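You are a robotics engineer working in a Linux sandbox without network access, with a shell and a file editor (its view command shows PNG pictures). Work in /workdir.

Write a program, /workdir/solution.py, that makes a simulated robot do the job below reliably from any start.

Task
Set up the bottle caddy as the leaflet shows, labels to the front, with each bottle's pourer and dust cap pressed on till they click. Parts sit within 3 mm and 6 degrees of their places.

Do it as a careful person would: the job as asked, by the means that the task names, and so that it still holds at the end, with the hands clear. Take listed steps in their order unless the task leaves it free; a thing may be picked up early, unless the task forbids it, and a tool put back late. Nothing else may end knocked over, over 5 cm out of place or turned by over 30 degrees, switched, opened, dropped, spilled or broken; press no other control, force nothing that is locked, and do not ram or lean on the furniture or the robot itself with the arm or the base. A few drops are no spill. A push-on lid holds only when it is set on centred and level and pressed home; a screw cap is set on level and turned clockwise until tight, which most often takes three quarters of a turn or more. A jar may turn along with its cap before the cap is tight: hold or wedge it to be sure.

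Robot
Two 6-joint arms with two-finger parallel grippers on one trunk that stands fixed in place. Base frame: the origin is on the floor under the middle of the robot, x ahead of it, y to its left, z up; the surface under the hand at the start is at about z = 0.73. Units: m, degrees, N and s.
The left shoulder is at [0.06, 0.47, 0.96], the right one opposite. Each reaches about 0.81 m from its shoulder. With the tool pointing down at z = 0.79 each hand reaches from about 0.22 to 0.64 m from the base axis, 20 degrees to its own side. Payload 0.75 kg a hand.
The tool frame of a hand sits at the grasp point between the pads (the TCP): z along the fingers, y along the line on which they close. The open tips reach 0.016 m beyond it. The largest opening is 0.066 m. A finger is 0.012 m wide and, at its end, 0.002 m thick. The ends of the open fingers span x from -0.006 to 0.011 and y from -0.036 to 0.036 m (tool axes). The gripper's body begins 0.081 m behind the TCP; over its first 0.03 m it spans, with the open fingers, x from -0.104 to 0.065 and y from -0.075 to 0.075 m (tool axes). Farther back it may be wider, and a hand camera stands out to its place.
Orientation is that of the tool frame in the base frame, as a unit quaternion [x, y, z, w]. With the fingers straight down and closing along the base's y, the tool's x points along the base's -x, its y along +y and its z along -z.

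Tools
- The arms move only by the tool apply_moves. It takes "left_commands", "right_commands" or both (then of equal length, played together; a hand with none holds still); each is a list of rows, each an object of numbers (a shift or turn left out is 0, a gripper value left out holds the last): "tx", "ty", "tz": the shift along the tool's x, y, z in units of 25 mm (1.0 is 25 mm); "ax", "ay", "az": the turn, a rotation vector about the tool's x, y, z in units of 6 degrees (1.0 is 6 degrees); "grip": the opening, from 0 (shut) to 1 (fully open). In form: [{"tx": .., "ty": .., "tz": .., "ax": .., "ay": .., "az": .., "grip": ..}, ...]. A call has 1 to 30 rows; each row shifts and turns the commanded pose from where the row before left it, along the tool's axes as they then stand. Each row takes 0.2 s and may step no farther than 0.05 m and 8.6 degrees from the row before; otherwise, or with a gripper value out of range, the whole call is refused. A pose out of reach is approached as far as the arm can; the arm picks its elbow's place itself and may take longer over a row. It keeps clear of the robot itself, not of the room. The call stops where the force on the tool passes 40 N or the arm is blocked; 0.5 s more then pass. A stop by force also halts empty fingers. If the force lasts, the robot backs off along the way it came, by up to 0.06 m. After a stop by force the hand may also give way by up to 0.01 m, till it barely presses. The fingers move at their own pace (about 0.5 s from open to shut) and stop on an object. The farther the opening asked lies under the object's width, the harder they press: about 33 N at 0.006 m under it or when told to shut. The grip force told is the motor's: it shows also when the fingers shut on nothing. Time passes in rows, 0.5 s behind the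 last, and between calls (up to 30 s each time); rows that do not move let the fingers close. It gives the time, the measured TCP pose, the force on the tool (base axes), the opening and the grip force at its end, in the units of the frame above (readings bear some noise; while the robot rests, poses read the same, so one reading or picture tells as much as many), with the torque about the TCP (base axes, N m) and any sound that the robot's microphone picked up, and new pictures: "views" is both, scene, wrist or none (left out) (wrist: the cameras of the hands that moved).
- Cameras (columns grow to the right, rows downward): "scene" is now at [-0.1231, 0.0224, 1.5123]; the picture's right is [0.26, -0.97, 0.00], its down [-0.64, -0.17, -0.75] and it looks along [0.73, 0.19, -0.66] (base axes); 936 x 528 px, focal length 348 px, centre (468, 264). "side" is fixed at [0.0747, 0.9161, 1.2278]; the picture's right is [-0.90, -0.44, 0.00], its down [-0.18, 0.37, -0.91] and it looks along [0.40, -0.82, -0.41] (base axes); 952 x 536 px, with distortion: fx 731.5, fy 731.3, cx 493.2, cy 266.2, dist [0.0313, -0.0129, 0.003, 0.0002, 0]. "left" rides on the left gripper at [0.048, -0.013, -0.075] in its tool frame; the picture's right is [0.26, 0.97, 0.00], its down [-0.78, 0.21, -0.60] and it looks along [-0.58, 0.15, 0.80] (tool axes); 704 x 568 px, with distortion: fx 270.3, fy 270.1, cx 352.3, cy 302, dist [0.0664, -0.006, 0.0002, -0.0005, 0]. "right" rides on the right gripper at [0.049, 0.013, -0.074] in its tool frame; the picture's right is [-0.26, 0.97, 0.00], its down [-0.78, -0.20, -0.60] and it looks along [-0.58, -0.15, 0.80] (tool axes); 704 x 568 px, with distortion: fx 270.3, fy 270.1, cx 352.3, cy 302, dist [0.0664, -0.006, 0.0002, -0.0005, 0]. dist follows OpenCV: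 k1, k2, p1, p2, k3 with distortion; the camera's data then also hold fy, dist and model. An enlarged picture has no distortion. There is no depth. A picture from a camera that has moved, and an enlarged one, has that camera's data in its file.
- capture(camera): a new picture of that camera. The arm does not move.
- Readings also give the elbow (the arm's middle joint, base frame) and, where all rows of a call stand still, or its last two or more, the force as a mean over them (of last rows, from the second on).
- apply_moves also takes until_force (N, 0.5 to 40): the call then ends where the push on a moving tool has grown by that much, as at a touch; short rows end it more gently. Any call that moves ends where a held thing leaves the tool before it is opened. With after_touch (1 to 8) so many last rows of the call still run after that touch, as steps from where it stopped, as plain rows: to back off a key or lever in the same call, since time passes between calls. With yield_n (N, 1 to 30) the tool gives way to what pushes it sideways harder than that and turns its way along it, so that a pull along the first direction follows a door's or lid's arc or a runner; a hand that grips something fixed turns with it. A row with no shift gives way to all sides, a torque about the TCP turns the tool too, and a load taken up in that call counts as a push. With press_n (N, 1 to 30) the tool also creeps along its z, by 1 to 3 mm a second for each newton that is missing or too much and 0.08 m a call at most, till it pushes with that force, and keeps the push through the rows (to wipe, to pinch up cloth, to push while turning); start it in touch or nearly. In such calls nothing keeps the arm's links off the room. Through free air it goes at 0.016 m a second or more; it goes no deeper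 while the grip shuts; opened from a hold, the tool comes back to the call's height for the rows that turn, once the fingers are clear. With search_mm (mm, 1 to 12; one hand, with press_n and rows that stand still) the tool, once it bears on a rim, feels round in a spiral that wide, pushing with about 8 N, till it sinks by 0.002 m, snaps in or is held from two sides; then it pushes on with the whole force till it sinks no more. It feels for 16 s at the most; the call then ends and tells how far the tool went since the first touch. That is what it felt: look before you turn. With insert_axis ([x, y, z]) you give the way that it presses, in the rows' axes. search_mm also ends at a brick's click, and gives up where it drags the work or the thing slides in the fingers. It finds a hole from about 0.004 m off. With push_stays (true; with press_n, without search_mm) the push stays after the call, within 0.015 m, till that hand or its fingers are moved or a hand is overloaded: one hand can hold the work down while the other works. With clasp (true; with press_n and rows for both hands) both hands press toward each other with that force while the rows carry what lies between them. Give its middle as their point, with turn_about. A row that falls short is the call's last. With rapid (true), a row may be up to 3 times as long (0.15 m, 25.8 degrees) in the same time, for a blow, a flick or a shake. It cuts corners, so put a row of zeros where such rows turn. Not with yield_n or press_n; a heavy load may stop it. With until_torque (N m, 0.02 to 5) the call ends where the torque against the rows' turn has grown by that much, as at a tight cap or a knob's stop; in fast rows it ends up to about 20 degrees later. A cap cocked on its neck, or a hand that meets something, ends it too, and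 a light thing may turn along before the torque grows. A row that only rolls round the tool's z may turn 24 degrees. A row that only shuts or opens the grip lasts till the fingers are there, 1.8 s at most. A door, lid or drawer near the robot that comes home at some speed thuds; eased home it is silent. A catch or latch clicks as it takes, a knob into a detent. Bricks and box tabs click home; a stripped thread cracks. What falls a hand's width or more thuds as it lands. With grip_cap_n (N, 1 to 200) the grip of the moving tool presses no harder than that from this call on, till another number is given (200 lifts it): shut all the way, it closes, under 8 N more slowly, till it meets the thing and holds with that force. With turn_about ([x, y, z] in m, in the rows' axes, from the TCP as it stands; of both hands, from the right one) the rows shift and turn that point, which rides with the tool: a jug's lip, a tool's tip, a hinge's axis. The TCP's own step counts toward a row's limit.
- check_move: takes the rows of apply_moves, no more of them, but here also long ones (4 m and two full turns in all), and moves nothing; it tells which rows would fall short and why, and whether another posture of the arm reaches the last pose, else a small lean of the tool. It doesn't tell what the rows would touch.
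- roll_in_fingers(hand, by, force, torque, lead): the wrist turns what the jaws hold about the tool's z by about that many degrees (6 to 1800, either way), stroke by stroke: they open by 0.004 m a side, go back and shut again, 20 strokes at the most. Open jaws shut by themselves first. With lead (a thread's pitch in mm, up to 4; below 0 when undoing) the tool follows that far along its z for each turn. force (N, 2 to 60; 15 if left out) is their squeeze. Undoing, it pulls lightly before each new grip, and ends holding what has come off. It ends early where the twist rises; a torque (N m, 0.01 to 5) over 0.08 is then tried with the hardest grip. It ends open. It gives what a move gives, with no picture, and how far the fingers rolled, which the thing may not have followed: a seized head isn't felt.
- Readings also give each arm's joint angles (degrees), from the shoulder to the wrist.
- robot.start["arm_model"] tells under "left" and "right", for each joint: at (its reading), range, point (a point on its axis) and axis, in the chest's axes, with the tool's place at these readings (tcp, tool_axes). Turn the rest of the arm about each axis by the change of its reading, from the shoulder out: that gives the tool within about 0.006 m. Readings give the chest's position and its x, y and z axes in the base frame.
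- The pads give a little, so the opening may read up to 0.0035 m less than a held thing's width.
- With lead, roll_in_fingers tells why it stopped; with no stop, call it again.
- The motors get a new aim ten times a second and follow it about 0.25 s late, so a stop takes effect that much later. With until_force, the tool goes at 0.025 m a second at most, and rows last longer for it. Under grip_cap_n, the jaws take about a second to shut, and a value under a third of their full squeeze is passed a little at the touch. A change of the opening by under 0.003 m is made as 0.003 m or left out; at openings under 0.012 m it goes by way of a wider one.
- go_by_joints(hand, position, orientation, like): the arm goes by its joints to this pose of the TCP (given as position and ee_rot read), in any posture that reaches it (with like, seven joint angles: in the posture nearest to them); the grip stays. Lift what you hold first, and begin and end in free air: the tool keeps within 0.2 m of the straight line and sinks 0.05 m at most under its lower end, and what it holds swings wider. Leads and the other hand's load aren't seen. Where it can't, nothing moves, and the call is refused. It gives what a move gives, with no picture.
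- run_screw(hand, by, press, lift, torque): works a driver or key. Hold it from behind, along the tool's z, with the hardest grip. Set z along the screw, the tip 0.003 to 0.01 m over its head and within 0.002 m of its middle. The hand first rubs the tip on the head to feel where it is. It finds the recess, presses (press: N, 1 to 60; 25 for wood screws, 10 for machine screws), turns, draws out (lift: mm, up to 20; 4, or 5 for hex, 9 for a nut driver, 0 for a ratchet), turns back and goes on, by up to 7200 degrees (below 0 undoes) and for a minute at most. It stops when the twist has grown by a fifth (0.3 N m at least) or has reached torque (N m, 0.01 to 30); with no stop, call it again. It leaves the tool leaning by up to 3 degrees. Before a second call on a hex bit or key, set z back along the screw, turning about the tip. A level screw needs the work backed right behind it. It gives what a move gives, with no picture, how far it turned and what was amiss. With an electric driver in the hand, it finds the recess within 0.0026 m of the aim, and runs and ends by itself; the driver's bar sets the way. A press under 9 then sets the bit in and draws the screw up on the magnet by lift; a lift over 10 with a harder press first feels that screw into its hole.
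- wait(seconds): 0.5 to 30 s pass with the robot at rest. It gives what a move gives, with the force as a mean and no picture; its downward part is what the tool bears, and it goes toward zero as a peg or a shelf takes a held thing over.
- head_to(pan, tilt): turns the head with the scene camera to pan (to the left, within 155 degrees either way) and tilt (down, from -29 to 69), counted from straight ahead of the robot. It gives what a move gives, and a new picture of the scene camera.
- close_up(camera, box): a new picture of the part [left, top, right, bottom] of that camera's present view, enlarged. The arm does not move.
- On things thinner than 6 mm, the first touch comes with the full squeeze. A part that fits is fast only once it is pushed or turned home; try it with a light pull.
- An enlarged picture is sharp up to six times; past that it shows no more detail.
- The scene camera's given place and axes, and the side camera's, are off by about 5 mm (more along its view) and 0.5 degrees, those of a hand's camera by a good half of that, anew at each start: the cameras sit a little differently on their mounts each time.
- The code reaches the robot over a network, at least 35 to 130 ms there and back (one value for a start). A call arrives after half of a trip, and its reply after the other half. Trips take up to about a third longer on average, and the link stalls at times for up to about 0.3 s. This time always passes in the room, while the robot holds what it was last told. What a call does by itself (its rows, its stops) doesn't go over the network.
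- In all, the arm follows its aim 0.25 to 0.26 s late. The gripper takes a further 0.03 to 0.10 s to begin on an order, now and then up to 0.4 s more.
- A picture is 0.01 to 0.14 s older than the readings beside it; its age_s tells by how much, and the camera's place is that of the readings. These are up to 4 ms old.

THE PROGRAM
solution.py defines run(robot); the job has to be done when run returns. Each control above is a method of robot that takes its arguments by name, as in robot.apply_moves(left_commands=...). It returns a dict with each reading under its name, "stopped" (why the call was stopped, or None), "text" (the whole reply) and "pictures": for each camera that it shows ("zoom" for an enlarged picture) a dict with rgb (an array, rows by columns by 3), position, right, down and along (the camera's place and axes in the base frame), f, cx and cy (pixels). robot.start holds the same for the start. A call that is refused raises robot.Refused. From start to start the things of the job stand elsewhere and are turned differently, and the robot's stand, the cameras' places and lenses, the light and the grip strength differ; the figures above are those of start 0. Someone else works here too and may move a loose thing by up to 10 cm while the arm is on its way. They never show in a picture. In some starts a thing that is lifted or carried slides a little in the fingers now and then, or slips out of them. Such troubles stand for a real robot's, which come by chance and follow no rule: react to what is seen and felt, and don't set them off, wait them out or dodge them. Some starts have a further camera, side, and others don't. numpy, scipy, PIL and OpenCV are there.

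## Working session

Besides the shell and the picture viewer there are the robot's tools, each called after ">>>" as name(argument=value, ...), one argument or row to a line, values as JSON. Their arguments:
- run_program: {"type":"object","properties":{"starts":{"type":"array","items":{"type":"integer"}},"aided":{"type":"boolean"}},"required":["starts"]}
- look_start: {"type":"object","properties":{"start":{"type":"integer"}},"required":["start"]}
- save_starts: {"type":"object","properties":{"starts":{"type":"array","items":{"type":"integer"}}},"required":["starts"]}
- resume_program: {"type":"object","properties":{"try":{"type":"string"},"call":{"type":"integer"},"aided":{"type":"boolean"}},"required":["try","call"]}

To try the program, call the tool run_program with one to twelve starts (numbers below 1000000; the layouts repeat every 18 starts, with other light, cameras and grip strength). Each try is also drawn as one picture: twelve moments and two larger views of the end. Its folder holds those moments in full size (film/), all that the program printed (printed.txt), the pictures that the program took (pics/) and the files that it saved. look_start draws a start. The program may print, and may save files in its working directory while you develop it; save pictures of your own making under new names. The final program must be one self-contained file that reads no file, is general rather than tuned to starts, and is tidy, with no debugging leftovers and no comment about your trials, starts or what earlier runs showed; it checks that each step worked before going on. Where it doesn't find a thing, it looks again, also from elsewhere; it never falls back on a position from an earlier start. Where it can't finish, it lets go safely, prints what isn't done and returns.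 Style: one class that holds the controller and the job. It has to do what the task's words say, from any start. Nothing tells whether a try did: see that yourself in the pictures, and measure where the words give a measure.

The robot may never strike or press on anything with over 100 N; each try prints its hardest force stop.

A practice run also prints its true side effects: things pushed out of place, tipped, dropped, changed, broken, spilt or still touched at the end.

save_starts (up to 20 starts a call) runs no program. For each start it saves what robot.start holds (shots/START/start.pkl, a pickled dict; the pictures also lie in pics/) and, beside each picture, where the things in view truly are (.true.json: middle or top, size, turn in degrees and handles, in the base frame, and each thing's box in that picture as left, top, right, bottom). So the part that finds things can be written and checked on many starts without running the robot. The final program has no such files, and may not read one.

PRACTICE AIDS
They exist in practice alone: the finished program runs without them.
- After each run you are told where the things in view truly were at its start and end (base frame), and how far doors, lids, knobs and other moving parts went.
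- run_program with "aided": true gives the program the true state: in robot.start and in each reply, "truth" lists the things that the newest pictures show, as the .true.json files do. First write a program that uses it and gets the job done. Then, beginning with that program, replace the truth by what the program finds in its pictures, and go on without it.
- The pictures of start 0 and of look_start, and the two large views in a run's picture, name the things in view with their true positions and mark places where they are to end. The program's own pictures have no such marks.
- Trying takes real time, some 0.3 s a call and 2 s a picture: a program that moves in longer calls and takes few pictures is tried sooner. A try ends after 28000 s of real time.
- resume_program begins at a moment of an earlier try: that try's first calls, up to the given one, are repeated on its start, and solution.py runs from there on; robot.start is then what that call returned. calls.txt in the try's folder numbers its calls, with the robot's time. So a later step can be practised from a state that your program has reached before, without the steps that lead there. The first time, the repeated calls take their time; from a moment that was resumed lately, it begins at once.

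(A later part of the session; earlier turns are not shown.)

>>> run_program(
  starts=[202,203,204,205,206,207,208,209,210,211,212,213],
)

```text
start 202: the program ran to its end; ended at 1265 s after 744 calls; force stops 0; side effects: none; picture: runs/023_start202/film.png
truly, at the start (base frame, m): bottle caddy middle [0.509, 0.159, 0.748], turned -92.0 degrees; square vermouth bottle middle [0.577, 0.484, 0.794], turned -124.0 degrees; square red bitter bottle middle [0.352, 0.352, 0.794], turned 143.0 degrees; square pimento dram bottle middle [0.46, 0.428, 0.794], turned -18.0 degrees; large thimble measure middle [0.61, 0.086, 0.75], turned 39.0 degrees; small thimble measure middle [0.624, 0.287, 0.745], turned -94.0 degrees; green pourer middle [0.497, -0.074, 0.774], turned -82.0 degrees; green dust cap middle [0.56, -0.158, 0.737], turned 163.0 degrees; red pourer middle [0.557, -0.065, 0.774], turned -82.0 degrees; red dust cap middle [0.505, -0.214, 0.742], turned -116.0 degrees; yellow pourer middle [0.438, -0.082, 0.774], turned -82.0 degrees; yellow dust cap middle [0.631, -0.091, 0.742], turned -114.0 degrees; pourer holder middle [0.497, -0.074, 0.742], turned -82.0 degrees
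truly, at the end (base frame, m): bottle caddy middle [0.509, 0.159, 0.748], turned -92.0 degrees; square vermouth bottle middle [0.513, 0.265, 0.804], turned -92.0 degrees; square red bitter bottle middle [0.511, 0.194, 0.804], turned -90.0 degrees; square pimento dram bottle middle [0.508, 0.125, 0.804], turned -94.0 degrees; large thimble measure middle [0.522, 0.064, 0.774], turned 96.0 degrees; small thimble measure middle [0.488, 0.023, 0.769], turned -102.0 degrees; green pourer middle [0.513, 0.265, 0.884], turned -19.0 degrees; green dust cap middle [0.513, 0.265, 0.916], turned -129.0 degrees; red pourer middle [0.511, 0.194, 0.884], turned -9.0 degrees; red dust cap middle [0.511, 0.194, 0.916], turned -55.0 degrees; yellow pourer middle [0.508, 0.125, 0.884], turned -38.0 degrees; yellow dust cap middle [0.508, 0.125, 0.916], turned -107.0 degrees; green mailer left inner wall middle [0.255, -0.573, 0.731], turned to 0.0 degrees (shut 90.0, open 0.0); green mailer left wall top middle [0.255, -0.603, 0.731], turned to 0.0 degrees (shut 90.0, open 0.0); green mailer left outer wall middle [0.255, -0.634, 0.731], turned to -0.0 degrees (shut 90.0, open 0.0); green mailer left front ear middle [0.17, -0.639, 0.731], turned to -0.0 degrees (shut 90.0, open 0.0)
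truly, parts that move: green mailer left wall top turns from 90 (shut) to 0 (open) degrees: 0 at the start, 0 to 0 on the way, 0 at the end; green mailer left inner wall turns from 90 (shut) to 0 (open) degrees: 0 at the start, 0 to 0 on the way, 0 at the end; green mailer left outer wall turns from 90 (shut) to 0 (open) degrees: -0 at the start, -0 to -0 on the way, -0 at the end; green mailer left back ear turns from 90 (shut) to 0 (open) degrees: 0 at the start, 0 to 0 on the way, 0 at the end; green mailer left front ear turns from 90 (shut) to 0 (open) degrees: -0 at the start, -0 to -0 on the way, -0 at the end; green mailer left lid wing turns from 90 (shut) to 0 (open) degrees: 0 at the start, 0 to 0 on the way, 0 at the end
The caddy is set up.

start 203: the program ran to its end; ended at 1187 s after 722 calls; force stops 0; side effects: none; picture: runs/023_start203/film.png
truly, at the start (base frame, m): bottle caddy middle [0.474, 0.031, 0.748], turned -87.0 degrees; square vermouth bottle middle [0.517, 0.391, 0.794], turned 115.0 degrees; square red bitter bottle middle [0.429, 0.237, 0.794], turned 104.0 degrees; square pimento dram bottle middle [0.545, 0.248, 0.794], turned -125.0 degrees; large thimble measure middle [0.429, 0.319, 0.75], turned 34.0 degrees; small thimble measure middle [0.584, 0.016, 0.745], turned 37.0 degrees; green pourer middle [0.492, -0.198, 0.774], turned -82.0 degrees; green dust cap middle [0.683, -0.255, 0.742], turned -118.0 degrees; red pourer middle [0.552, -0.189, 0.774], turned -82.0 degrees; red dust cap middle [0.384, -0.129, 0.742], turned -83.0 degrees; yellow pourer middle [0.433, -0.206, 0.774], turned -82.0 degrees; yellow dust cap middle [0.633, -0.271, 0.742], turned -98.0 degrees; pourer holder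 middle [0.492, -0.198, 0.742], turned -82.0 degrees
truly, at the end (base frame, m): bottle caddy middle [0.474, 0.031, 0.748], turned -87.0 degrees; square vermouth bottle middle [0.469, 0.136, 0.804], turned -86.0 degrees; square red bitter bottle middle [0.473, 0.067, 0.804], turned -87.0 degrees; square pimento dram bottle middle [0.476, -0.004, 0.804], turned -86.0 degrees; large thimble measure middle [0.496, -0.063, 0.774], turned -70.0 degrees; small thimble measure middle [0.466, -0.107, 0.769], turned -31.0 degrees; green pourer middle [0.469, 0.136, 0.884], turned -28.0 degrees; green dust cap middle [0.469, 0.136, 0.916], turned -39.0 degrees; red pourer middle [0.473, 0.067, 0.884], turned -132.0 degrees; red dust cap middle [0.473, 0.067, 0.916], turned -69.0 degrees; yellow pourer middle [0.476, -0.004, 0.884], turned -18.0 degrees; yellow dust cap middle [0.476, -0.004, 0.916], turned -80.0 degrees; green mailer left inner wall middle [0.255, -0.673, 0.731], turned to 0.0 degrees (shut 90.0, open 0.0); green mailer left wall top middle [0.255, -0.703, 0.731], turned to 0.0 degrees (shut 90.0, open 0.0); cherry pick middle [0.395, 0.589, 0.753], turned -90.0 degrees; green mailer left outer wall middle [0.255, -0.734, 0.731], turned to -0.0 degrees (shut 90.0, open 0.0)
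truly, parts that move: green mailer left inner wall turns from 90 (shut) to 0 (open) degrees: 0 at the start, 0 to 0 on the way, 0 at the end; green mailer left wall top turns from 90 (shut) to 0 (open) degrees: 0 at the start, 0 to 0 on the way, 0 at the end; green mailer left outer wall turns from 90 (shut) to 0 (open) degrees: -0 at the start, -0 to -0 on the way, -0 at the end; green mailer left front ear turns from 90 (shut) to 0 (open) degrees: -0 at the start, -0 to -0 on the way, -0 at the end
The caddy is set up.

start 204: the program ran to its end; ended at 1070 s after 650 calls; force stops 0; side effects: none; picture: runs/023_start204/film.png
truly, at the start (base frame, m): bottle caddy middle [0.493, 0.029, 0.748], turned -111.0 degrees; square vermouth bottle middle [0.619, 0.393, 0.794], turned -113.0 degrees; square red bitter bottle middle [0.385, 0.252, 0.794], turned 29.0 degrees; square pimento dram bottle middle [0.595, 0.268, 0.794], turned -42.0 degrees; large thimble measure middle [0.332, 0.131, 0.75], turned 121.0 degrees; small thimble measure middle [0.394, 0.346, 0.745], turned 154.0 degrees; green pourer middle [0.482, -0.198, 0.774], turned -83.0 degrees; green dust cap middle [0.566, -0.261, 0.742], turned -104.0 degrees; red pourer middle [0.542, -0.19, 0.774], turned -83.0 degrees; red dust cap middle [0.343, -0.186, 0.742], turned -69.0 degrees; yellow pourer middle [0.423, -0.205, 0.774], turned -83.0 degrees; yellow dust cap middle [0.502, -0.286, 0.742], turned -71.0 degrees; pourer holder middle [0.482, -0.198, 0.742], turned -83.0 degrees
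truly, at the end (base frame, m): bottle caddy middle [0.493, 0.029, 0.748], turned -111.0 degrees; square vermouth bottle middle [0.53, 0.127, 0.804], turned -112.0 degrees; square red bitter bottle middle [0.506, 0.061, 0.804], turned -111.0 degrees; square pimento dram bottle middle [0.479, -0.004, 0.804], turned -110.0 degrees; large thimble measure middle [0.474, -0.065, 0.774], turned 154.0 degrees; small thimble measure middle [0.429, -0.094, 0.769], turned -52.0 degrees; green pourer middle [0.53, 0.127, 0.884], turned -24.0 degrees; green dust cap middle [0.53, 0.127, 0.916], turned -47.0 degrees; red pourer middle [0.506, 0.061, 0.884], turned 6.0 degrees; red dust cap middle [0.506, 0.061, 0.916], turned 43.0 degrees; yellow pourer middle [0.479, -0.004, 0.884], turned -13.0 degrees; yellow dust cap middle [0.479, -0.004, 0.916], turned 10.0 degrees; green mailer left inner wall middle [0.255, -0.673, 0.731], turned to 0.0 degrees (shut 90.0, open 0.0); green mailer left wall top middle [0.255, -0.703, 0.731], turned to 0.0 degrees (shut 90.0, open 0.0); cherry pick middle [0.395, 0.589, 0.753], turned -90.0 degrees; green mailer left outer wall middle [0.255, -0.734, 0.731], turned to -0.0 degrees (shut 90.0, open 0.0)
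truly, parts that move: green mailer left inner wall turns from 90 (shut) to 0 (open) degrees: 0 at the start, 0 to 0 on the way, 0 at the end; green mailer left wall top turns from 90 (shut) to 0 (open) degrees: 0 at the start, 0 to 0 on the way, 0 at the end; green mailer left outer wall turns from 90 (shut) to 0 (open) degrees: -0 at the start, -0 to -0 on the way, -0 at the end; green mailer left front ear turns from 90 (shut) to 0 (open) degrees: -0 at the start, -0 to -0 on the way, -0 at the end
The caddy is set up.

start 205: the program ran to its end; ended at 1048 s after 631 calls; force stops 0; side effects: none; picture: runs/023_start205/film.png
truly, at the start (base frame, m): bottle caddy middle [0.546, 0.037, 0.748], turned -113.0 degrees; square vermouth bottle middle [0.553, 0.381, 0.794], turned -76.0 degrees; square red bitter bottle middle [0.347, 0.167, 0.794], turned -65.0 degrees; square pimento dram bottle middle [0.602, 0.263, 0.794], turned -107.0 degrees; large thimble measure middle [0.368, -0.014, 0.75], turned 104.0 degrees; small thimble measure middle [0.287, -0.066, 0.745], turned -162.0 degrees; green pourer middle [0.542, -0.184, 0.774], turned -88.0 degrees; green dust cap middle [0.664, -0.177, 0.742], turned -86.0 degrees; red pourer middle [0.602, -0.181, 0.774], turned -88.0 degrees; red dust cap middle [0.558, -0.298, 0.737], turned -176.0 degrees; yellow pourer middle [0.482, -0.186, 0.774], turned -88.0 degrees; yellow dust cap middle [0.605, -0.274, 0.742], turned -78.0 degrees; pourer holder middle [0.542, -0.184, 0.742], turned -88.0 degrees
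truly, at the end (base frame, m): bottle caddy middle [0.546, 0.037, 0.748], turned -113.0 degrees; square vermouth bottle middle [0.587, 0.133, 0.804], turned -113.0 degrees; square red bitter bottle middle [0.56, 0.07, 0.804], turned -113.0 degrees; square pimento dram bottle middle [0.532, 0.004, 0.804], turned -113.0 degrees; large thimble measure middle [0.525, -0.056, 0.774], turned 26.0 degrees; small thimble measure middle [0.479, -0.083, 0.769], turned -121.0 degrees; green pourer middle [0.587, 0.133, 0.884], turned 14.0 degrees; green dust cap middle [0.587, 0.133, 0.916], turned -61.0 degrees; red pourer middle [0.56, 0.07, 0.884], turned -100.0 degrees; red dust cap middle [0.56, 0.07, 0.916], turned -108.0 degrees; yellow pourer middle [0.532, 0.004, 0.884], turned -26.0 degrees; yellow dust cap middle [0.532, 0.004, 0.916], turned -16.0 degrees; green mailer left inner wall middle [0.255, -0.673, 0.731], turned to 0.0 degrees (shut 90.0, open 0.0); green mailer left wall top middle [0.255, -0.703, 0.731], turned to 0.0 degrees (shut 90.0, open 0.0); cherry pick middle [0.395, 0.589, 0.753], turned -90.0 degrees; green mailer left outer wall middle [0.255, -0.734, 0.731], turned to -0.0 degrees (shut 90.0, open 0.0)
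truly, parts that move: green mailer left inner wall turns from 90 (shut) to 0 (open) degrees: 0 at the start, 0 to 0 on the way, 0 at the end; green mailer left wall top turns from 90 (shut) to 0 (open) degrees: 0 at the start, 0 to 0 on the way, 0 at the end; green mailer left outer wall turns from 90 (shut) to 0 (open) degrees: -0 at the start, -0 to -0 on the way, -0 at the end; green mailer left front ear turns from 90 (shut) to 0 (open) degrees: -0 at the start, -0 to -0 on the way, -0 at the end
Trying again: the caddy isn't where it was.
The caddy is set up.

start 206: the program ran to its end; ended at 1263 s after 722 calls; force stops 0; side effects: none; picture: runs/023_start206/film.png
truly, at the start (base frame, m): bottle caddy middle [0.561, -0.031, 0.748], turned -88.0 degrees; square vermouth bottle middle [0.659, 0.247, 0.794], turned 148.0 degrees; square red bitter bottle middle [0.408, 0.071, 0.794], turned 134.0 degrees; square pimento dram bottle middle [0.562, 0.215, 0.794], turned -129.0 degrees; large thimble measure middle [0.316, 0.029, 0.75], turned 31.0 degrees; small thimble measure middle [0.316, -0.12, 0.745], turned -138.0 degrees; green pourer middle [0.527, -0.266, 0.774], turned -102.0 degrees; green dust cap middle [0.591, -0.397, 0.742], turned -65.0 degrees; red pourer middle [0.585, -0.278, 0.774], turned -102.0 degrees; red dust cap middle [0.471, -0.354, 0.742], turned -83.0 degrees; yellow pourer middle [0.468, -0.253, 0.774], turned -102.0 degrees; yellow dust cap middle [0.397, -0.339, 0.742], turned -53.0 degrees; pourer holder middle [0.527, -0.266, 0.742], turned -102.0 degrees
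truly, at the end (base frame, m): bottle caddy middle [0.561, -0.031, 0.748], turned -88.0 degrees; square vermouth bottle middle [0.556, 0.074, 0.804], turned -88.0 degrees; square red bitter bottle middle [0.56, 0.003, 0.804], turned -88.0 degrees; square pimento dram bottle middle [0.562, -0.066, 0.804], turned -88.0 degrees; large thimble measure middle [0.581, -0.125, 0.774], turned -33.0 degrees; small thimble measure middle [0.55, -0.168, 0.769], turned -165.0 degrees; green pourer middle [0.556, 0.074, 0.884], turned 0.0 degrees; green dust cap middle [0.556, 0.074, 0.916], turned 71.0 degrees; red pourer middle [0.56, 0.003, 0.884], turned -165.0 degrees; red dust cap middle [0.56, 0.003, 0.916], turned -163.0 degrees; yellow pourer middle [0.562, -0.066, 0.884], turned -7.0 degrees; yellow dust cap middle [0.562, -0.066, 0.916], turned 137.0 degrees; cherry pick middle [0.395, 0.489, 0.753], turned -90.0 degrees; green mailer left inner wall middle [0.255, -0.773, 0.731], turned to 0.0 degrees (shut 90.0, open 0.0); garnish rest middle [0.395, 0.465, 0.743], turned -90.0 degrees; green mailer left wall top middle [0.255, -0.803, 0.731], turned to 0.0 degrees (shut 90.0, open 0.0)
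truly, parts that move: green mailer left inner wall turns from 90 (shut) to 0 (open) degrees: 0 at the start, 0 to 0 on the way, 0 at the end; green mailer left wall top turns from 90 (shut) to 0 (open) degrees: 0 at the start, 0 to 0 on the way, 0 at the end; green mailer left outer wall turns from 90 (shut) to 0 (open) degrees: -0 at the start, -0 to -0 on the way, -0 at the end; green mailer left front ear turns from 90 (shut) to 0 (open) degrees: -0 at the start, -0 to -0 on the way, -0 at the end
Trying again: the green bottle needs another grip.
The caddy is set up.

start 207: the program ran to its end; ended at 1225 s after 721 calls; force stops 0; side effects: none; picture: runs/023_start207/film.png
truly, at the start (base frame, m): bottle caddy middle [0.467, -0.051, 0.748], turned -91.0 degrees; square vermouth bottle middle [0.602, 0.26, 0.794], turned -102.0 degrees; square red bitter bottle middle [0.35, 0.093, 0.794], turned 99.0 degrees; square pimento dram bottle middle [0.525, 0.169, 0.794], turned 44.0 degrees; large thimble measure middle [0.41, 0.165, 0.75], turned 144.0 degrees; small thimble measure middle [0.572, 0.062, 0.745], turned 115.0 degrees; green pourer middle [0.456, -0.28, 0.774], turned -97.0 degrees; green dust cap middle [0.578, -0.276, 0.737], turned -58.0 degrees; red pourer middle [0.516, -0.287, 0.774], turned -97.0 degrees; red dust cap middle [0.326, -0.339, 0.742], turned -107.0 degrees; yellow pourer middle [0.397, -0.272, 0.774], turned -97.0 degrees; yellow dust cap middle [0.499, -0.404, 0.742], turned -125.0 degrees; pourer holder middle [0.456, -0.28, 0.742], turned -97.0 degrees; kumquat middle [0.395, 0.42, 0.751], turned -90.0 degrees
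truly, at the end (base frame, m): bottle caddy middle [0.467, -0.051, 0.748], turned -91.0 degrees; square vermouth bottle middle [0.469, 0.054, 0.804], turned -91.0 degrees; square red bitter bottle middle [0.468, -0.015, 0.804], turned -90.0 degrees; square pimento dram bottle middle [0.467, -0.087, 0.804], turned -92.0 degrees; large thimble measure middle [0.482, -0.145, 0.774], turned 50.0 degrees; small thimble measure middle [0.449, -0.187, 0.769], turned 48.0 degrees; green pourer middle [0.469, 0.054, 0.884], turned -138.0 degrees; green dust cap middle [0.469, 0.054, 0.916], turned -173.0 degrees; red pourer middle [0.468, -0.015, 0.884], turned -112.0 degrees; red dust cap middle [0.468, -0.015, 0.916], turned 57.0 degrees; yellow pourer middle [0.467, -0.087, 0.884], turned -100.0 degrees; yellow dust cap middle [0.467, -0.087, 0.916], turned -166.0 degrees; cherry pick middle [0.395, 0.489, 0.753], turned -90.0 degrees; green mailer left inner wall middle [0.255, -0.773, 0.731], turned to 0.0 degrees (shut 90.0, open 0.0); garnish rest middle [0.395, 0.465, 0.743], turned -90.0 degrees; kumquat middle [0.395, 0.42, 0.751], turned -90.0 degrees
truly, parts that move: green mailer left inner wall turns from 90 (shut) to 0 (open) degrees: 0 at the start, 0 to 0 on the way, 0 at the end; green mailer left wall top turns from 90 (shut) to 0 (open) degrees: 0 at the start, 0 to 0 on the way, 0 at the end; green mailer left outer wall turns from 90 (shut) to 0 (open) degrees: -0 at the start, -0 to -0 on the way, -0 at the end; green mailer left front ear turns from 90 (shut) to 0 (open) degrees: -0 at the start, -0 to -0 on the way, -0 at the end
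Trying again: the yellow cap isn't where it was.
Trying again: the yellow cap can't be brought there as it is held.
Trying again: the yellow cap needs another grip.
The caddy is set up.

start 208: the program ran to its end; ended at 1352 s after 792 calls; force stops 0; side effects: none; picture: runs/023_start208/film.png
truly, at the start (base frame, m): bottle caddy middle [0.487, 0.022, 0.748], turned -92.0 degrees; square vermouth bottle middle [0.596, 0.395, 0.794], turned 53.0 degrees; square red bitter bottle middle [0.498, 0.245, 0.794], turned -105.0 degrees; square pimento dram bottle middle [0.574, 0.261, 0.794], turned -57.0 degrees; large thimble measure middle [0.343, 0.377, 0.75], turned 15.0 degrees; small thimble measure middle [0.506, 0.382, 0.745], turned 4.0 degrees; green pourer middle [0.493, -0.205, 0.774], turned -89.0 degrees; green dust cap middle [0.61, -0.166, 0.742], turned -123.0 degrees; red pourer middle [0.553, -0.205, 0.774], turned -89.0 degrees; red dust cap middle [0.378, -0.146, 0.737], turned 12.0 degrees; yellow pourer middle [0.433, -0.206, 0.774], turned -89.0 degrees; yellow dust cap middle [0.557, -0.267, 0.742], turned -84.0 degrees; pourer holder middle [0.493, -0.205, 0.742], turned -89.0 degrees; leaflet middle [0.743, 0.052, 0.863], turned -87.0 degrees
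truly, at the end (base frame, m): bottle caddy middle [0.487, 0.022, 0.748], turned -92.0 degrees; square vermouth bottle middle [0.492, 0.127, 0.804], turned -92.0 degrees; square red bitter bottle middle [0.488, 0.057, 0.804], turned -92.0 degrees; square pimento dram bottle middle [0.485, -0.013, 0.804], turned -92.0 degrees; large thimble measure middle [0.5, -0.073, 0.774], turned -101.0 degrees; small thimble measure middle [0.467, -0.114, 0.769], turned -66.0 degrees; green pourer middle [0.492, 0.127, 0.884], turned -37.0 degrees; green dust cap middle [0.492, 0.127, 0.916], turned -64.0 degrees; red pourer middle [0.488, 0.057, 0.884], turned -141.0 degrees; red dust cap middle [0.488, 0.057, 0.916], turned 179.0 degrees; yellow pourer middle [0.485, -0.013, 0.884], turned -32.0 degrees; yellow dust cap middle [0.485, -0.013, 0.916], turned -121.0 degrees; green mailer left inner wall middle [0.255, -0.673, 0.731], turned to 0.0 degrees (shut 90.0, open 0.0); green mailer left wall top middle [0.255, -0.703, 0.731], turned to 0.0 degrees (shut 90.0, open 0.0); cherry pick middle [0.395, 0.589, 0.753], turned -90.0 degrees; green mailer left outer wall middle [0.255, -0.734, 0.731], turned to -0.0 degrees (shut 90.0, open 0.0)
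truly, parts that move: green mailer left inner wall turns from 90 (shut) to 0 (open) degrees: 0 at the start, 0 to 0 on the way, 0 at the end; green mailer left wall top turns from 90 (shut) to 0 (open) degrees: 0 at the start, 0 to 0 on the way, 0 at the end; green mailer left outer wall turns from 90 (shut) to 0 (open) degrees: -0 at the start, -0 to -0 on the way, -0 at the end; green mailer left front ear turns from 90 (shut) to 0 (open) degrees: -0 at the start, -0 to -0 on the way, -0 at the end
Trying again: the green cap isn't where it was.
The caddy is set up.

start 209: the program ran to its end; ended at 968 s after 565 calls; force stops 0; side effects: none; picture: runs/023_start209/film.png
truly, at the start (base frame, m): bottle caddy middle [0.57, 0.028, 0.748], turned -88.0 degrees; square vermouth bottle middle [0.56, 0.381, 0.794], turned -64.0 degrees; square red bitter bottle middle [0.47, 0.303, 0.794], turned -76.0 degrees; square pimento dram bottle middle [0.587, 0.263, 0.794], turned -67.0 degrees; large thimble measure middle [0.468, 0.127, 0.75], turned -91.0 degrees; small thimble measure middle [0.357, 0.185, 0.745], turned -22.0 degrees; green pourer middle [0.512, -0.201, 0.774], turned -90.0 degrees; green dust cap middle [0.698, -0.239, 0.742], turned -109.0 degrees; red pourer middle [0.572, -0.201, 0.774], turned -90.0 degrees; red dust cap middle [0.632, -0.237, 0.742], turned -56.0 degrees; yellow pourer middle [0.452, -0.201, 0.774], turned -90.0 degrees; yellow dust cap middle [0.486, -0.143, 0.742], turned -66.0 degrees; pourer holder middle [0.512, -0.201, 0.742], turned -90.0 degrees
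truly, at the end (base frame, m): bottle caddy middle [0.57, 0.028, 0.748], turned -88.0 degrees; square vermouth bottle middle [0.567, 0.132, 0.804], turned -89.0 degrees; square red bitter bottle middle [0.569, 0.063, 0.804], turned -89.0 degrees; square pimento dram bottle middle [0.571, -0.008, 0.804], turned -87.0 degrees; large thimble measure middle [0.468, 0.127, 0.75], turned -91.0 degrees; small thimble measure middle [0.357, 0.185, 0.745], turned -22.0 degrees; green pourer middle [0.567, 0.132, 0.884], turned -29.0 degrees; green dust cap middle [0.76, -0.247, 0.742], turned -113.0 degrees; red pourer middle [0.569, 0.063, 0.884], turned 12.0 degrees; red dust cap middle [0.569, 0.063, 0.916], turned 31.0 degrees; yellow pourer middle [0.571, -0.008, 0.884], turned -6.0 degrees; yellow dust cap middle [0.571, -0.008, 0.916], turned 6.0 degrees; green mailer left inner wall middle [0.305, -0.673, 0.731], turned to 0.0 degrees (shut 90.0, open 0.0); green mailer left wall top middle [0.305, -0.703, 0.731], turned to 0.0 degrees (shut 90.0, open 0.0); green mailer left front ear middle [0.22, -0.739, 0.731], turned to -0.0 degrees (shut 90.0, open 0.0); green mailer left outer wall middle [0.305, -0.734, 0.731], turned to -0.0 degrees (shut 90.0, open 0.0)
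truly, parts that move: green mailer left inner wall turns from 90 (shut) to 0 (open) degrees: 0 at the start, 0 to 0 on the way, 0 at the end; green mailer left wall top turns from 90 (shut) to 0 (open) degrees: 0 at the start, 0 to 0 on the way, 0 at the end; green mailer left front ear turns from 90 (shut) to 0 (open) degrees: -0 at the start, -0 to -0 on the way, -0 at the end; green mailer left outer wall turns from 90 (shut) to 0 (open) degrees: -0 at the start, -0 to -0 on the way, -0 at the end
Trying again: the green cap isn't where it was.
Trying again: no grip brings the green cap to its place.
Trying again: no grip brings the green cap to its place.
Trying again: no grip brings the green cap to its place.
Trying again: no grip brings the green cap to its place.
Trying again: no grip brings the green cap to its place.
Trying again: no grip brings the green cap to its place.
Trying again: no grip brings the green cap to its place.
Not done: green cap, large measure, small measure.

start 210: the program ran to its end; ended at 1168 s after 682 calls; force stops 0; side effects: none; picture: runs/023_start210/film.png
truly, at the start (base frame, m): bottle caddy middle [0.53, 0.036, 0.748], turned 77.0 degrees; square vermouth bottle middle [0.664, 0.379, 0.794], turned -19.0 degrees; square red bitter bottle middle [0.468, 0.319, 0.794], turned 37.0 degrees; square pimento dram bottle middle [0.558, 0.325, 0.794], turned -64.0 degrees; large thimble measure middle [0.398, 0.095, 0.75], turned -86.0 degrees; small thimble measure middle [0.305, 0.291, 0.745], turned -73.0 degrees; green pourer middle [0.458, -0.207, 0.774], turned -84.0 degrees; green dust cap middle [0.607, -0.215, 0.742], turned -82.0 degrees; red pourer middle [0.517, -0.201, 0.774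], turned -84.0 degrees; red dust cap middle [0.42, -0.277, 0.737], turned -61.0 degrees; yellow pourer middle [0.398, -0.213, 0.774], turned -84.0 degrees; yellow dust cap middle [0.576, -0.282, 0.737], turned -103.0 degrees; pourer holder middle [0.458, -0.207, 0.742], turned -84.0 degrees; leaflet middle [0.744, -0.042, 0.863], turned -89.0 degrees
truly, at the end (base frame, m): bottle caddy middle [0.53, 0.036, 0.748], turned 77.0 degrees; square vermouth bottle middle [0.507, -0.067, 0.804], turned 76.0 degrees; square red bitter bottle middle [0.523, 0.002, 0.804], turned 78.0 degrees; square pimento dram bottle middle [0.538, 0.071, 0.804], turned 77.0 degrees; large thimble measure middle [0.537, 0.132, 0.774], turned 100.0 degrees; small thimble measure middle [0.578, 0.166, 0.769], turned 59.0 degrees; green pourer middle [0.507, -0.067, 0.884], turned -102.0 degrees; green dust cap middle [0.507, -0.067, 0.916], turned -65.0 degrees; red pourer middle [0.523, 0.002, 0.884], turned -125.0 degrees; red dust cap middle [0.523, 0.002, 0.916], turned 178.0 degrees; yellow pourer middle [0.538, 0.071, 0.884], turned -25.0 degrees; yellow dust cap middle [0.538, 0.071, 0.916], turned -162.0 degrees; green mailer left inner wall middle [0.255, -0.673, 0.731], turned to 0.0 degrees (shut 90.0, open 0.0); green mailer left wall top middle [0.255, -0.703, 0.731], turned to 0.0 degrees (shut 90.0, open 0.0); cherry pick middle [0.395, 0.589, 0.753], turned -90.0 degrees; kumquat middle [0.395, 0.52, 0.751], turned -90.0 degrees
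truly, parts that move: green mailer left inner wall turns from 90 (shut) to 0 (open) degrees: 0 at the start, 0 to 0 on the way, 0 at the end; green mailer left wall top turns from 90 (shut) to 0 (open) degrees: 0 at the start, 0 to 0 on the way, 0 at the end; green mailer left outer wall turns from 90 (shut) to 0 (open) degrees: -0 at the start, -0 to -0 on the way, -0 at the end; green mailer left front ear turns from 90 (shut) to 0 (open) degrees: -0 at the start, -0 to -0 on the way, -0 at the end; green mailer left back ear turns from 90 (shut) to 0 (open) degrees: 0 at the start, 0 to 0 on the way, 0 at the end
The caddy is set up.

start 211: the program ran to its end; ended at 1219 s after 727 calls; force stops 0; side effects: none; picture: runs/023_start211/film.png
truly, at the start (base frame, m): bottle caddy middle [0.521, -0.064, 0.748], turned -94.0 degrees; square vermouth bottle middle [0.568, 0.313, 0.794], turned 177.0 degrees; square red bitter bottle middle [0.385, 0.192, 0.794], turned -115.0 degrees; square pimento dram bottle middle [0.501, 0.176, 0.794], turned -76.0 degrees; large thimble measure middle [0.412, 0.092, 0.75], turned -40.0 degrees; small thimble measure middle [0.609, -0.067, 0.745], turned 82.0 degrees; green pourer middle [0.486, -0.311, 0.774], turned -89.0 degrees; green dust cap middle [0.543, -0.363, 0.742], turned -62.0 degrees; red pourer middle [0.546, -0.31, 0.774], turned -89.0 degrees; red dust cap middle [0.331, -0.293, 0.742], turned -109.0 degrees; yellow pourer middle [0.426, -0.312, 0.774], turned -89.0 degrees; yellow dust cap middle [0.407, -0.251, 0.737], turned 46.0 degrees; pourer holder middle [0.486, -0.311, 0.742], turned -89.0 degrees; kumquat middle [0.395, 0.42, 0.751], turned -90.0 degrees
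truly, at the end (base frame, m): bottle caddy middle [0.521, -0.064, 0.748], turned -94.0 degrees; square vermouth bottle middle [0.529, 0.041, 0.804], turned -94.0 degrees; square red bitter bottle middle [0.524, -0.029, 0.804], turned -94.0 degrees; square pimento dram bottle middle [0.518, -0.099, 0.804], turned -95.0 degrees; large thimble measure middle [0.529, -0.16, 0.774], turned 9.0 degrees; small thimble measure middle [0.495, -0.199, 0.769], turned 101.0 degrees; green pourer middle [0.529, 0.041, 0.884], turned 45.0 degrees; green dust cap middle [0.529, 0.041, 0.916], turned -69.0 degrees; red pourer middle [0.524, -0.029, 0.884], turned -3.0 degrees; red dust cap middle [0.524, -0.029, 0.916], turned 29.0 degrees; yellow pourer middle [0.518, -0.099, 0.884], turned -124.0 degrees; yellow dust cap middle [0.518, -0.099, 0.916], turned 153.0 degrees; cherry pick middle [0.395, 0.489, 0.753], turned -90.0 degrees; green mailer left inner wall middle [0.255, -0.773, 0.731], turned to 0.0 degrees (shut 90.0, open 0.0); garnish rest middle [0.395, 0.465, 0.743], turned -90.0 degrees; green mailer left wall top middle [0.255, -0.803, 0.731], turned to 0.0 degrees (shut 90.0, open 0.0)
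truly, parts that move: green mailer left inner wall turns from 90 (shut) to 0 (open) degrees: 0 at the start, 0 to 0 on the way, 0 at the end; green mailer left wall top turns from 90 (shut) to 0 (open) degrees: 0 at the start, 0 to 0 on the way, 0 at the end; green mailer left outer wall turns from 90 (shut) to 0 (open) degrees: -0 at the start, -0 to -0 on the way, -0 at the end; green mailer left front ear turns from 90 (shut) to 0 (open) degrees: -0 at the start, -0 to -0 on the way, -0 at the end
Trying again: the right arm stopped: stopped in row 7 (right hand): the held thing left the tool; the commanded pose is now the measured one.
The caddy is set up.

start 212: the program ran to its end; ended at 1186 s after 677 calls; force stops 0; side effects: none; picture: runs/023_start212/film.png
truly, at the start (base frame, m): bottle caddy middle [0.557, -0.004, 0.748], turned -107.0 degrees; square vermouth bottle middle [0.662, 0.327, 0.794], turned -64.0 degrees; square red bitter bottle middle [0.49, 0.235, 0.794], turned -72.0 degrees; square pimento dram bottle middle [0.606, 0.238, 0.794], turned -118.0 degrees; large thimble measure middle [0.303, 0.266, 0.75], turned 67.0 degrees; small thimble measure middle [0.35, -0.043, 0.745], turned 100.0 degrees; green pourer middle [0.55, -0.255, 0.774], turned -92.0 degrees; green dust cap middle [0.651, -0.344, 0.737], turned -139.0 degrees; red pourer middle [0.61, -0.257, 0.774], turned -92.0 degrees; red dust cap middle [0.39, -0.308, 0.742], turned -62.0 degrees; yellow pourer middle [0.49, -0.253, 0.774], turned -92.0 degrees; yellow dust cap middle [0.45, -0.325, 0.737], turned 54.0 degrees; pourer holder middle [0.55, -0.255, 0.742], turned -92.0 degrees
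truly, at the end (base frame, m): bottle caddy middle [0.557, -0.004, 0.748], turned -107.0 degrees; square vermouth bottle middle [0.588, 0.097, 0.804], turned -106.0 degrees; square red bitter bottle middle [0.567, 0.029, 0.804], turned -107.0 degrees; square pimento dram bottle middle [0.548, -0.037, 0.804], turned -107.0 degrees; large thimble measure middle [0.546, -0.1, 0.774], turned -45.0 degrees; small thimble measure middle [0.503, -0.131, 0.769], turned 74.0 degrees; green pourer middle [0.588, 0.097, 0.884], turned -8.0 degrees; green dust cap middle [0.588, 0.097, 0.916], turned 154.0 degrees; red pourer middle [0.567, 0.029, 0.884], turned -123.0 degrees; red dust cap middle [0.567, 0.029, 0.916], turned 92.0 degrees; yellow pourer middle [0.548, -0.037, 0.884], turned 147.0 degrees; yellow dust cap middle [0.548, -0.037, 0.916], turned 173.0 degrees; green mailer left inner wall middle [0.305, -0.723, 0.731], turned to 0.0 degrees (shut 90.0, open 0.0); green mailer left wall top middle [0.305, -0.753, 0.731], turned to 0.0 degrees (shut 90.0, open 0.0); green mailer left front ear middle [0.22, -0.789, 0.731], turned to -0.0 degrees (shut 90.0, open 0.0); cherry pick middle [0.445, 0.539, 0.753], turned -90.0 degrees
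truly, parts that move: green mailer left inner wall turns from 90 (shut) to 0 (open) degrees: 0 at the start, 0 to 0 on the way, 0 at the end; green mailer left wall top turns from 90 (shut) to 0 (open) degrees: 0 at the start, 0 to 0 on the way, 0 at the end; green mailer left outer wall turns from 90 (shut) to 0 (open) degrees: -0 at the start, -0 to -0 on the way, -0 at the end; green mailer left front ear turns from 90 (shut) to 0 (open) degrees: -0 at the start, -0 to -0 on the way, -0 at the end
Trying again: the caddy isn't where it was.
The caddy is set up.

start 213: the program ran to its end; ended at 1171 s after 706 calls; force stops 0; side effects: none; picture: runs/023_start213/film.png
truly, at the start (base frame, m): bottle caddy middle [0.57, 0.019, 0.748], turned -92.0 degrees; square vermouth bottle middle [0.459, 0.338, 0.794], turned 88.0 degrees; square red bitter bottle middle [0.454, 0.179, 0.794], turned -44.0 degrees; square pimento dram bottle middle [0.558, 0.232, 0.794], turned 7.0 degrees; large thimble measure middle [0.42, 0.031, 0.75], turned -24.0 degrees; small thimble measure middle [0.443, -0.031, 0.745], turned -40.0 degrees; green pourer middle [0.474, -0.202, 0.774], turned -87.0 degrees; green dust cap middle [0.611, -0.287, 0.742], turned -59.0 degrees; red pourer middle [0.534, -0.199, 0.774], turned -87.0 degrees; red dust cap middle [0.334, -0.205, 0.742], turned -114.0 degrees; yellow pourer middle [0.414, -0.205, 0.774], turned -87.0 degrees; yellow dust cap middle [0.616, -0.248, 0.742], turned -60.0 degrees; pourer holder middle [0.474, -0.202, 0.742], turned -87.0 degrees; leaflet middle [0.762, -0.047, 0.863], turned -94.0 degrees; kumquat middle [0.395, 0.52, 0.751], turned -90.0 degrees
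truly, at the end (base frame, m): bottle caddy middle [0.57, 0.019, 0.748], turned -92.0 degrees; square vermouth bottle middle [0.574, 0.124, 0.804], turned -93.0 degrees; square red bitter bottle middle [0.572, 0.053, 0.804], turned -92.0 degrees; square pimento dram bottle middle [0.568, -0.017, 0.804], turned -92.0 degrees; large thimble measure middle [0.583, -0.077, 0.774], turned -61.0 degrees; small thimble measure middle [0.55, -0.117, 0.769], turned -60.0 degrees; green pourer middle [0.574, 0.124, 0.884], turned -50.0 degrees; green dust cap middle [0.574, 0.124, 0.916], turned -8.0 degrees; red pourer middle [0.572, 0.053, 0.884], turned 2.0 degrees; red dust cap middle [0.572, 0.053, 0.916], turned -17.0 degrees; yellow pourer middle [0.568, -0.017, 0.884], turned 141.0 degrees; yellow dust cap middle [0.568, -0.017, 0.916], turned -78.0 degrees; green mailer left inner wall middle [0.255, -0.673, 0.731], turned to 0.0 degrees (shut 90.0, open 0.0); green mailer left wall top middle [0.255, -0.703, 0.731], turned to 0.0 degrees (shut 90.0, open 0.0); cherry pick middle [0.395, 0.589, 0.753], turned -90.0 degrees; green mailer left outer wall middle [0.255, -0.734, 0.731], turned to -0.0 degrees (shut 90.0, open 0.0)
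truly, parts that move: green mailer left inner wall turns from 90 (shut) to 0 (open) degrees: 0 at the start, 0 to 0 on the way, 0 at the end; green mailer left wall top turns from 90 (shut) to 0 (open) degrees: 0 at the start, 0 to 0 on the way, 0 at the end; green mailer left outer wall turns from 90 (shut) to 0 (open) degrees: -0 at the start, -0 to -0 on the way, -0 at the end; green mailer left front ear turns from 90 (shut) to 0 (open) degrees: -0 at the start, -0 to -0 on the way, -0 at the end; green mailer left lid wing turns from 90 (shut) to 0 (open) degrees: 0 at the start, 0 to 0 on the way, 0 at the end
Trying again: the small measure isn't where it was.
The caddy is set up.
```

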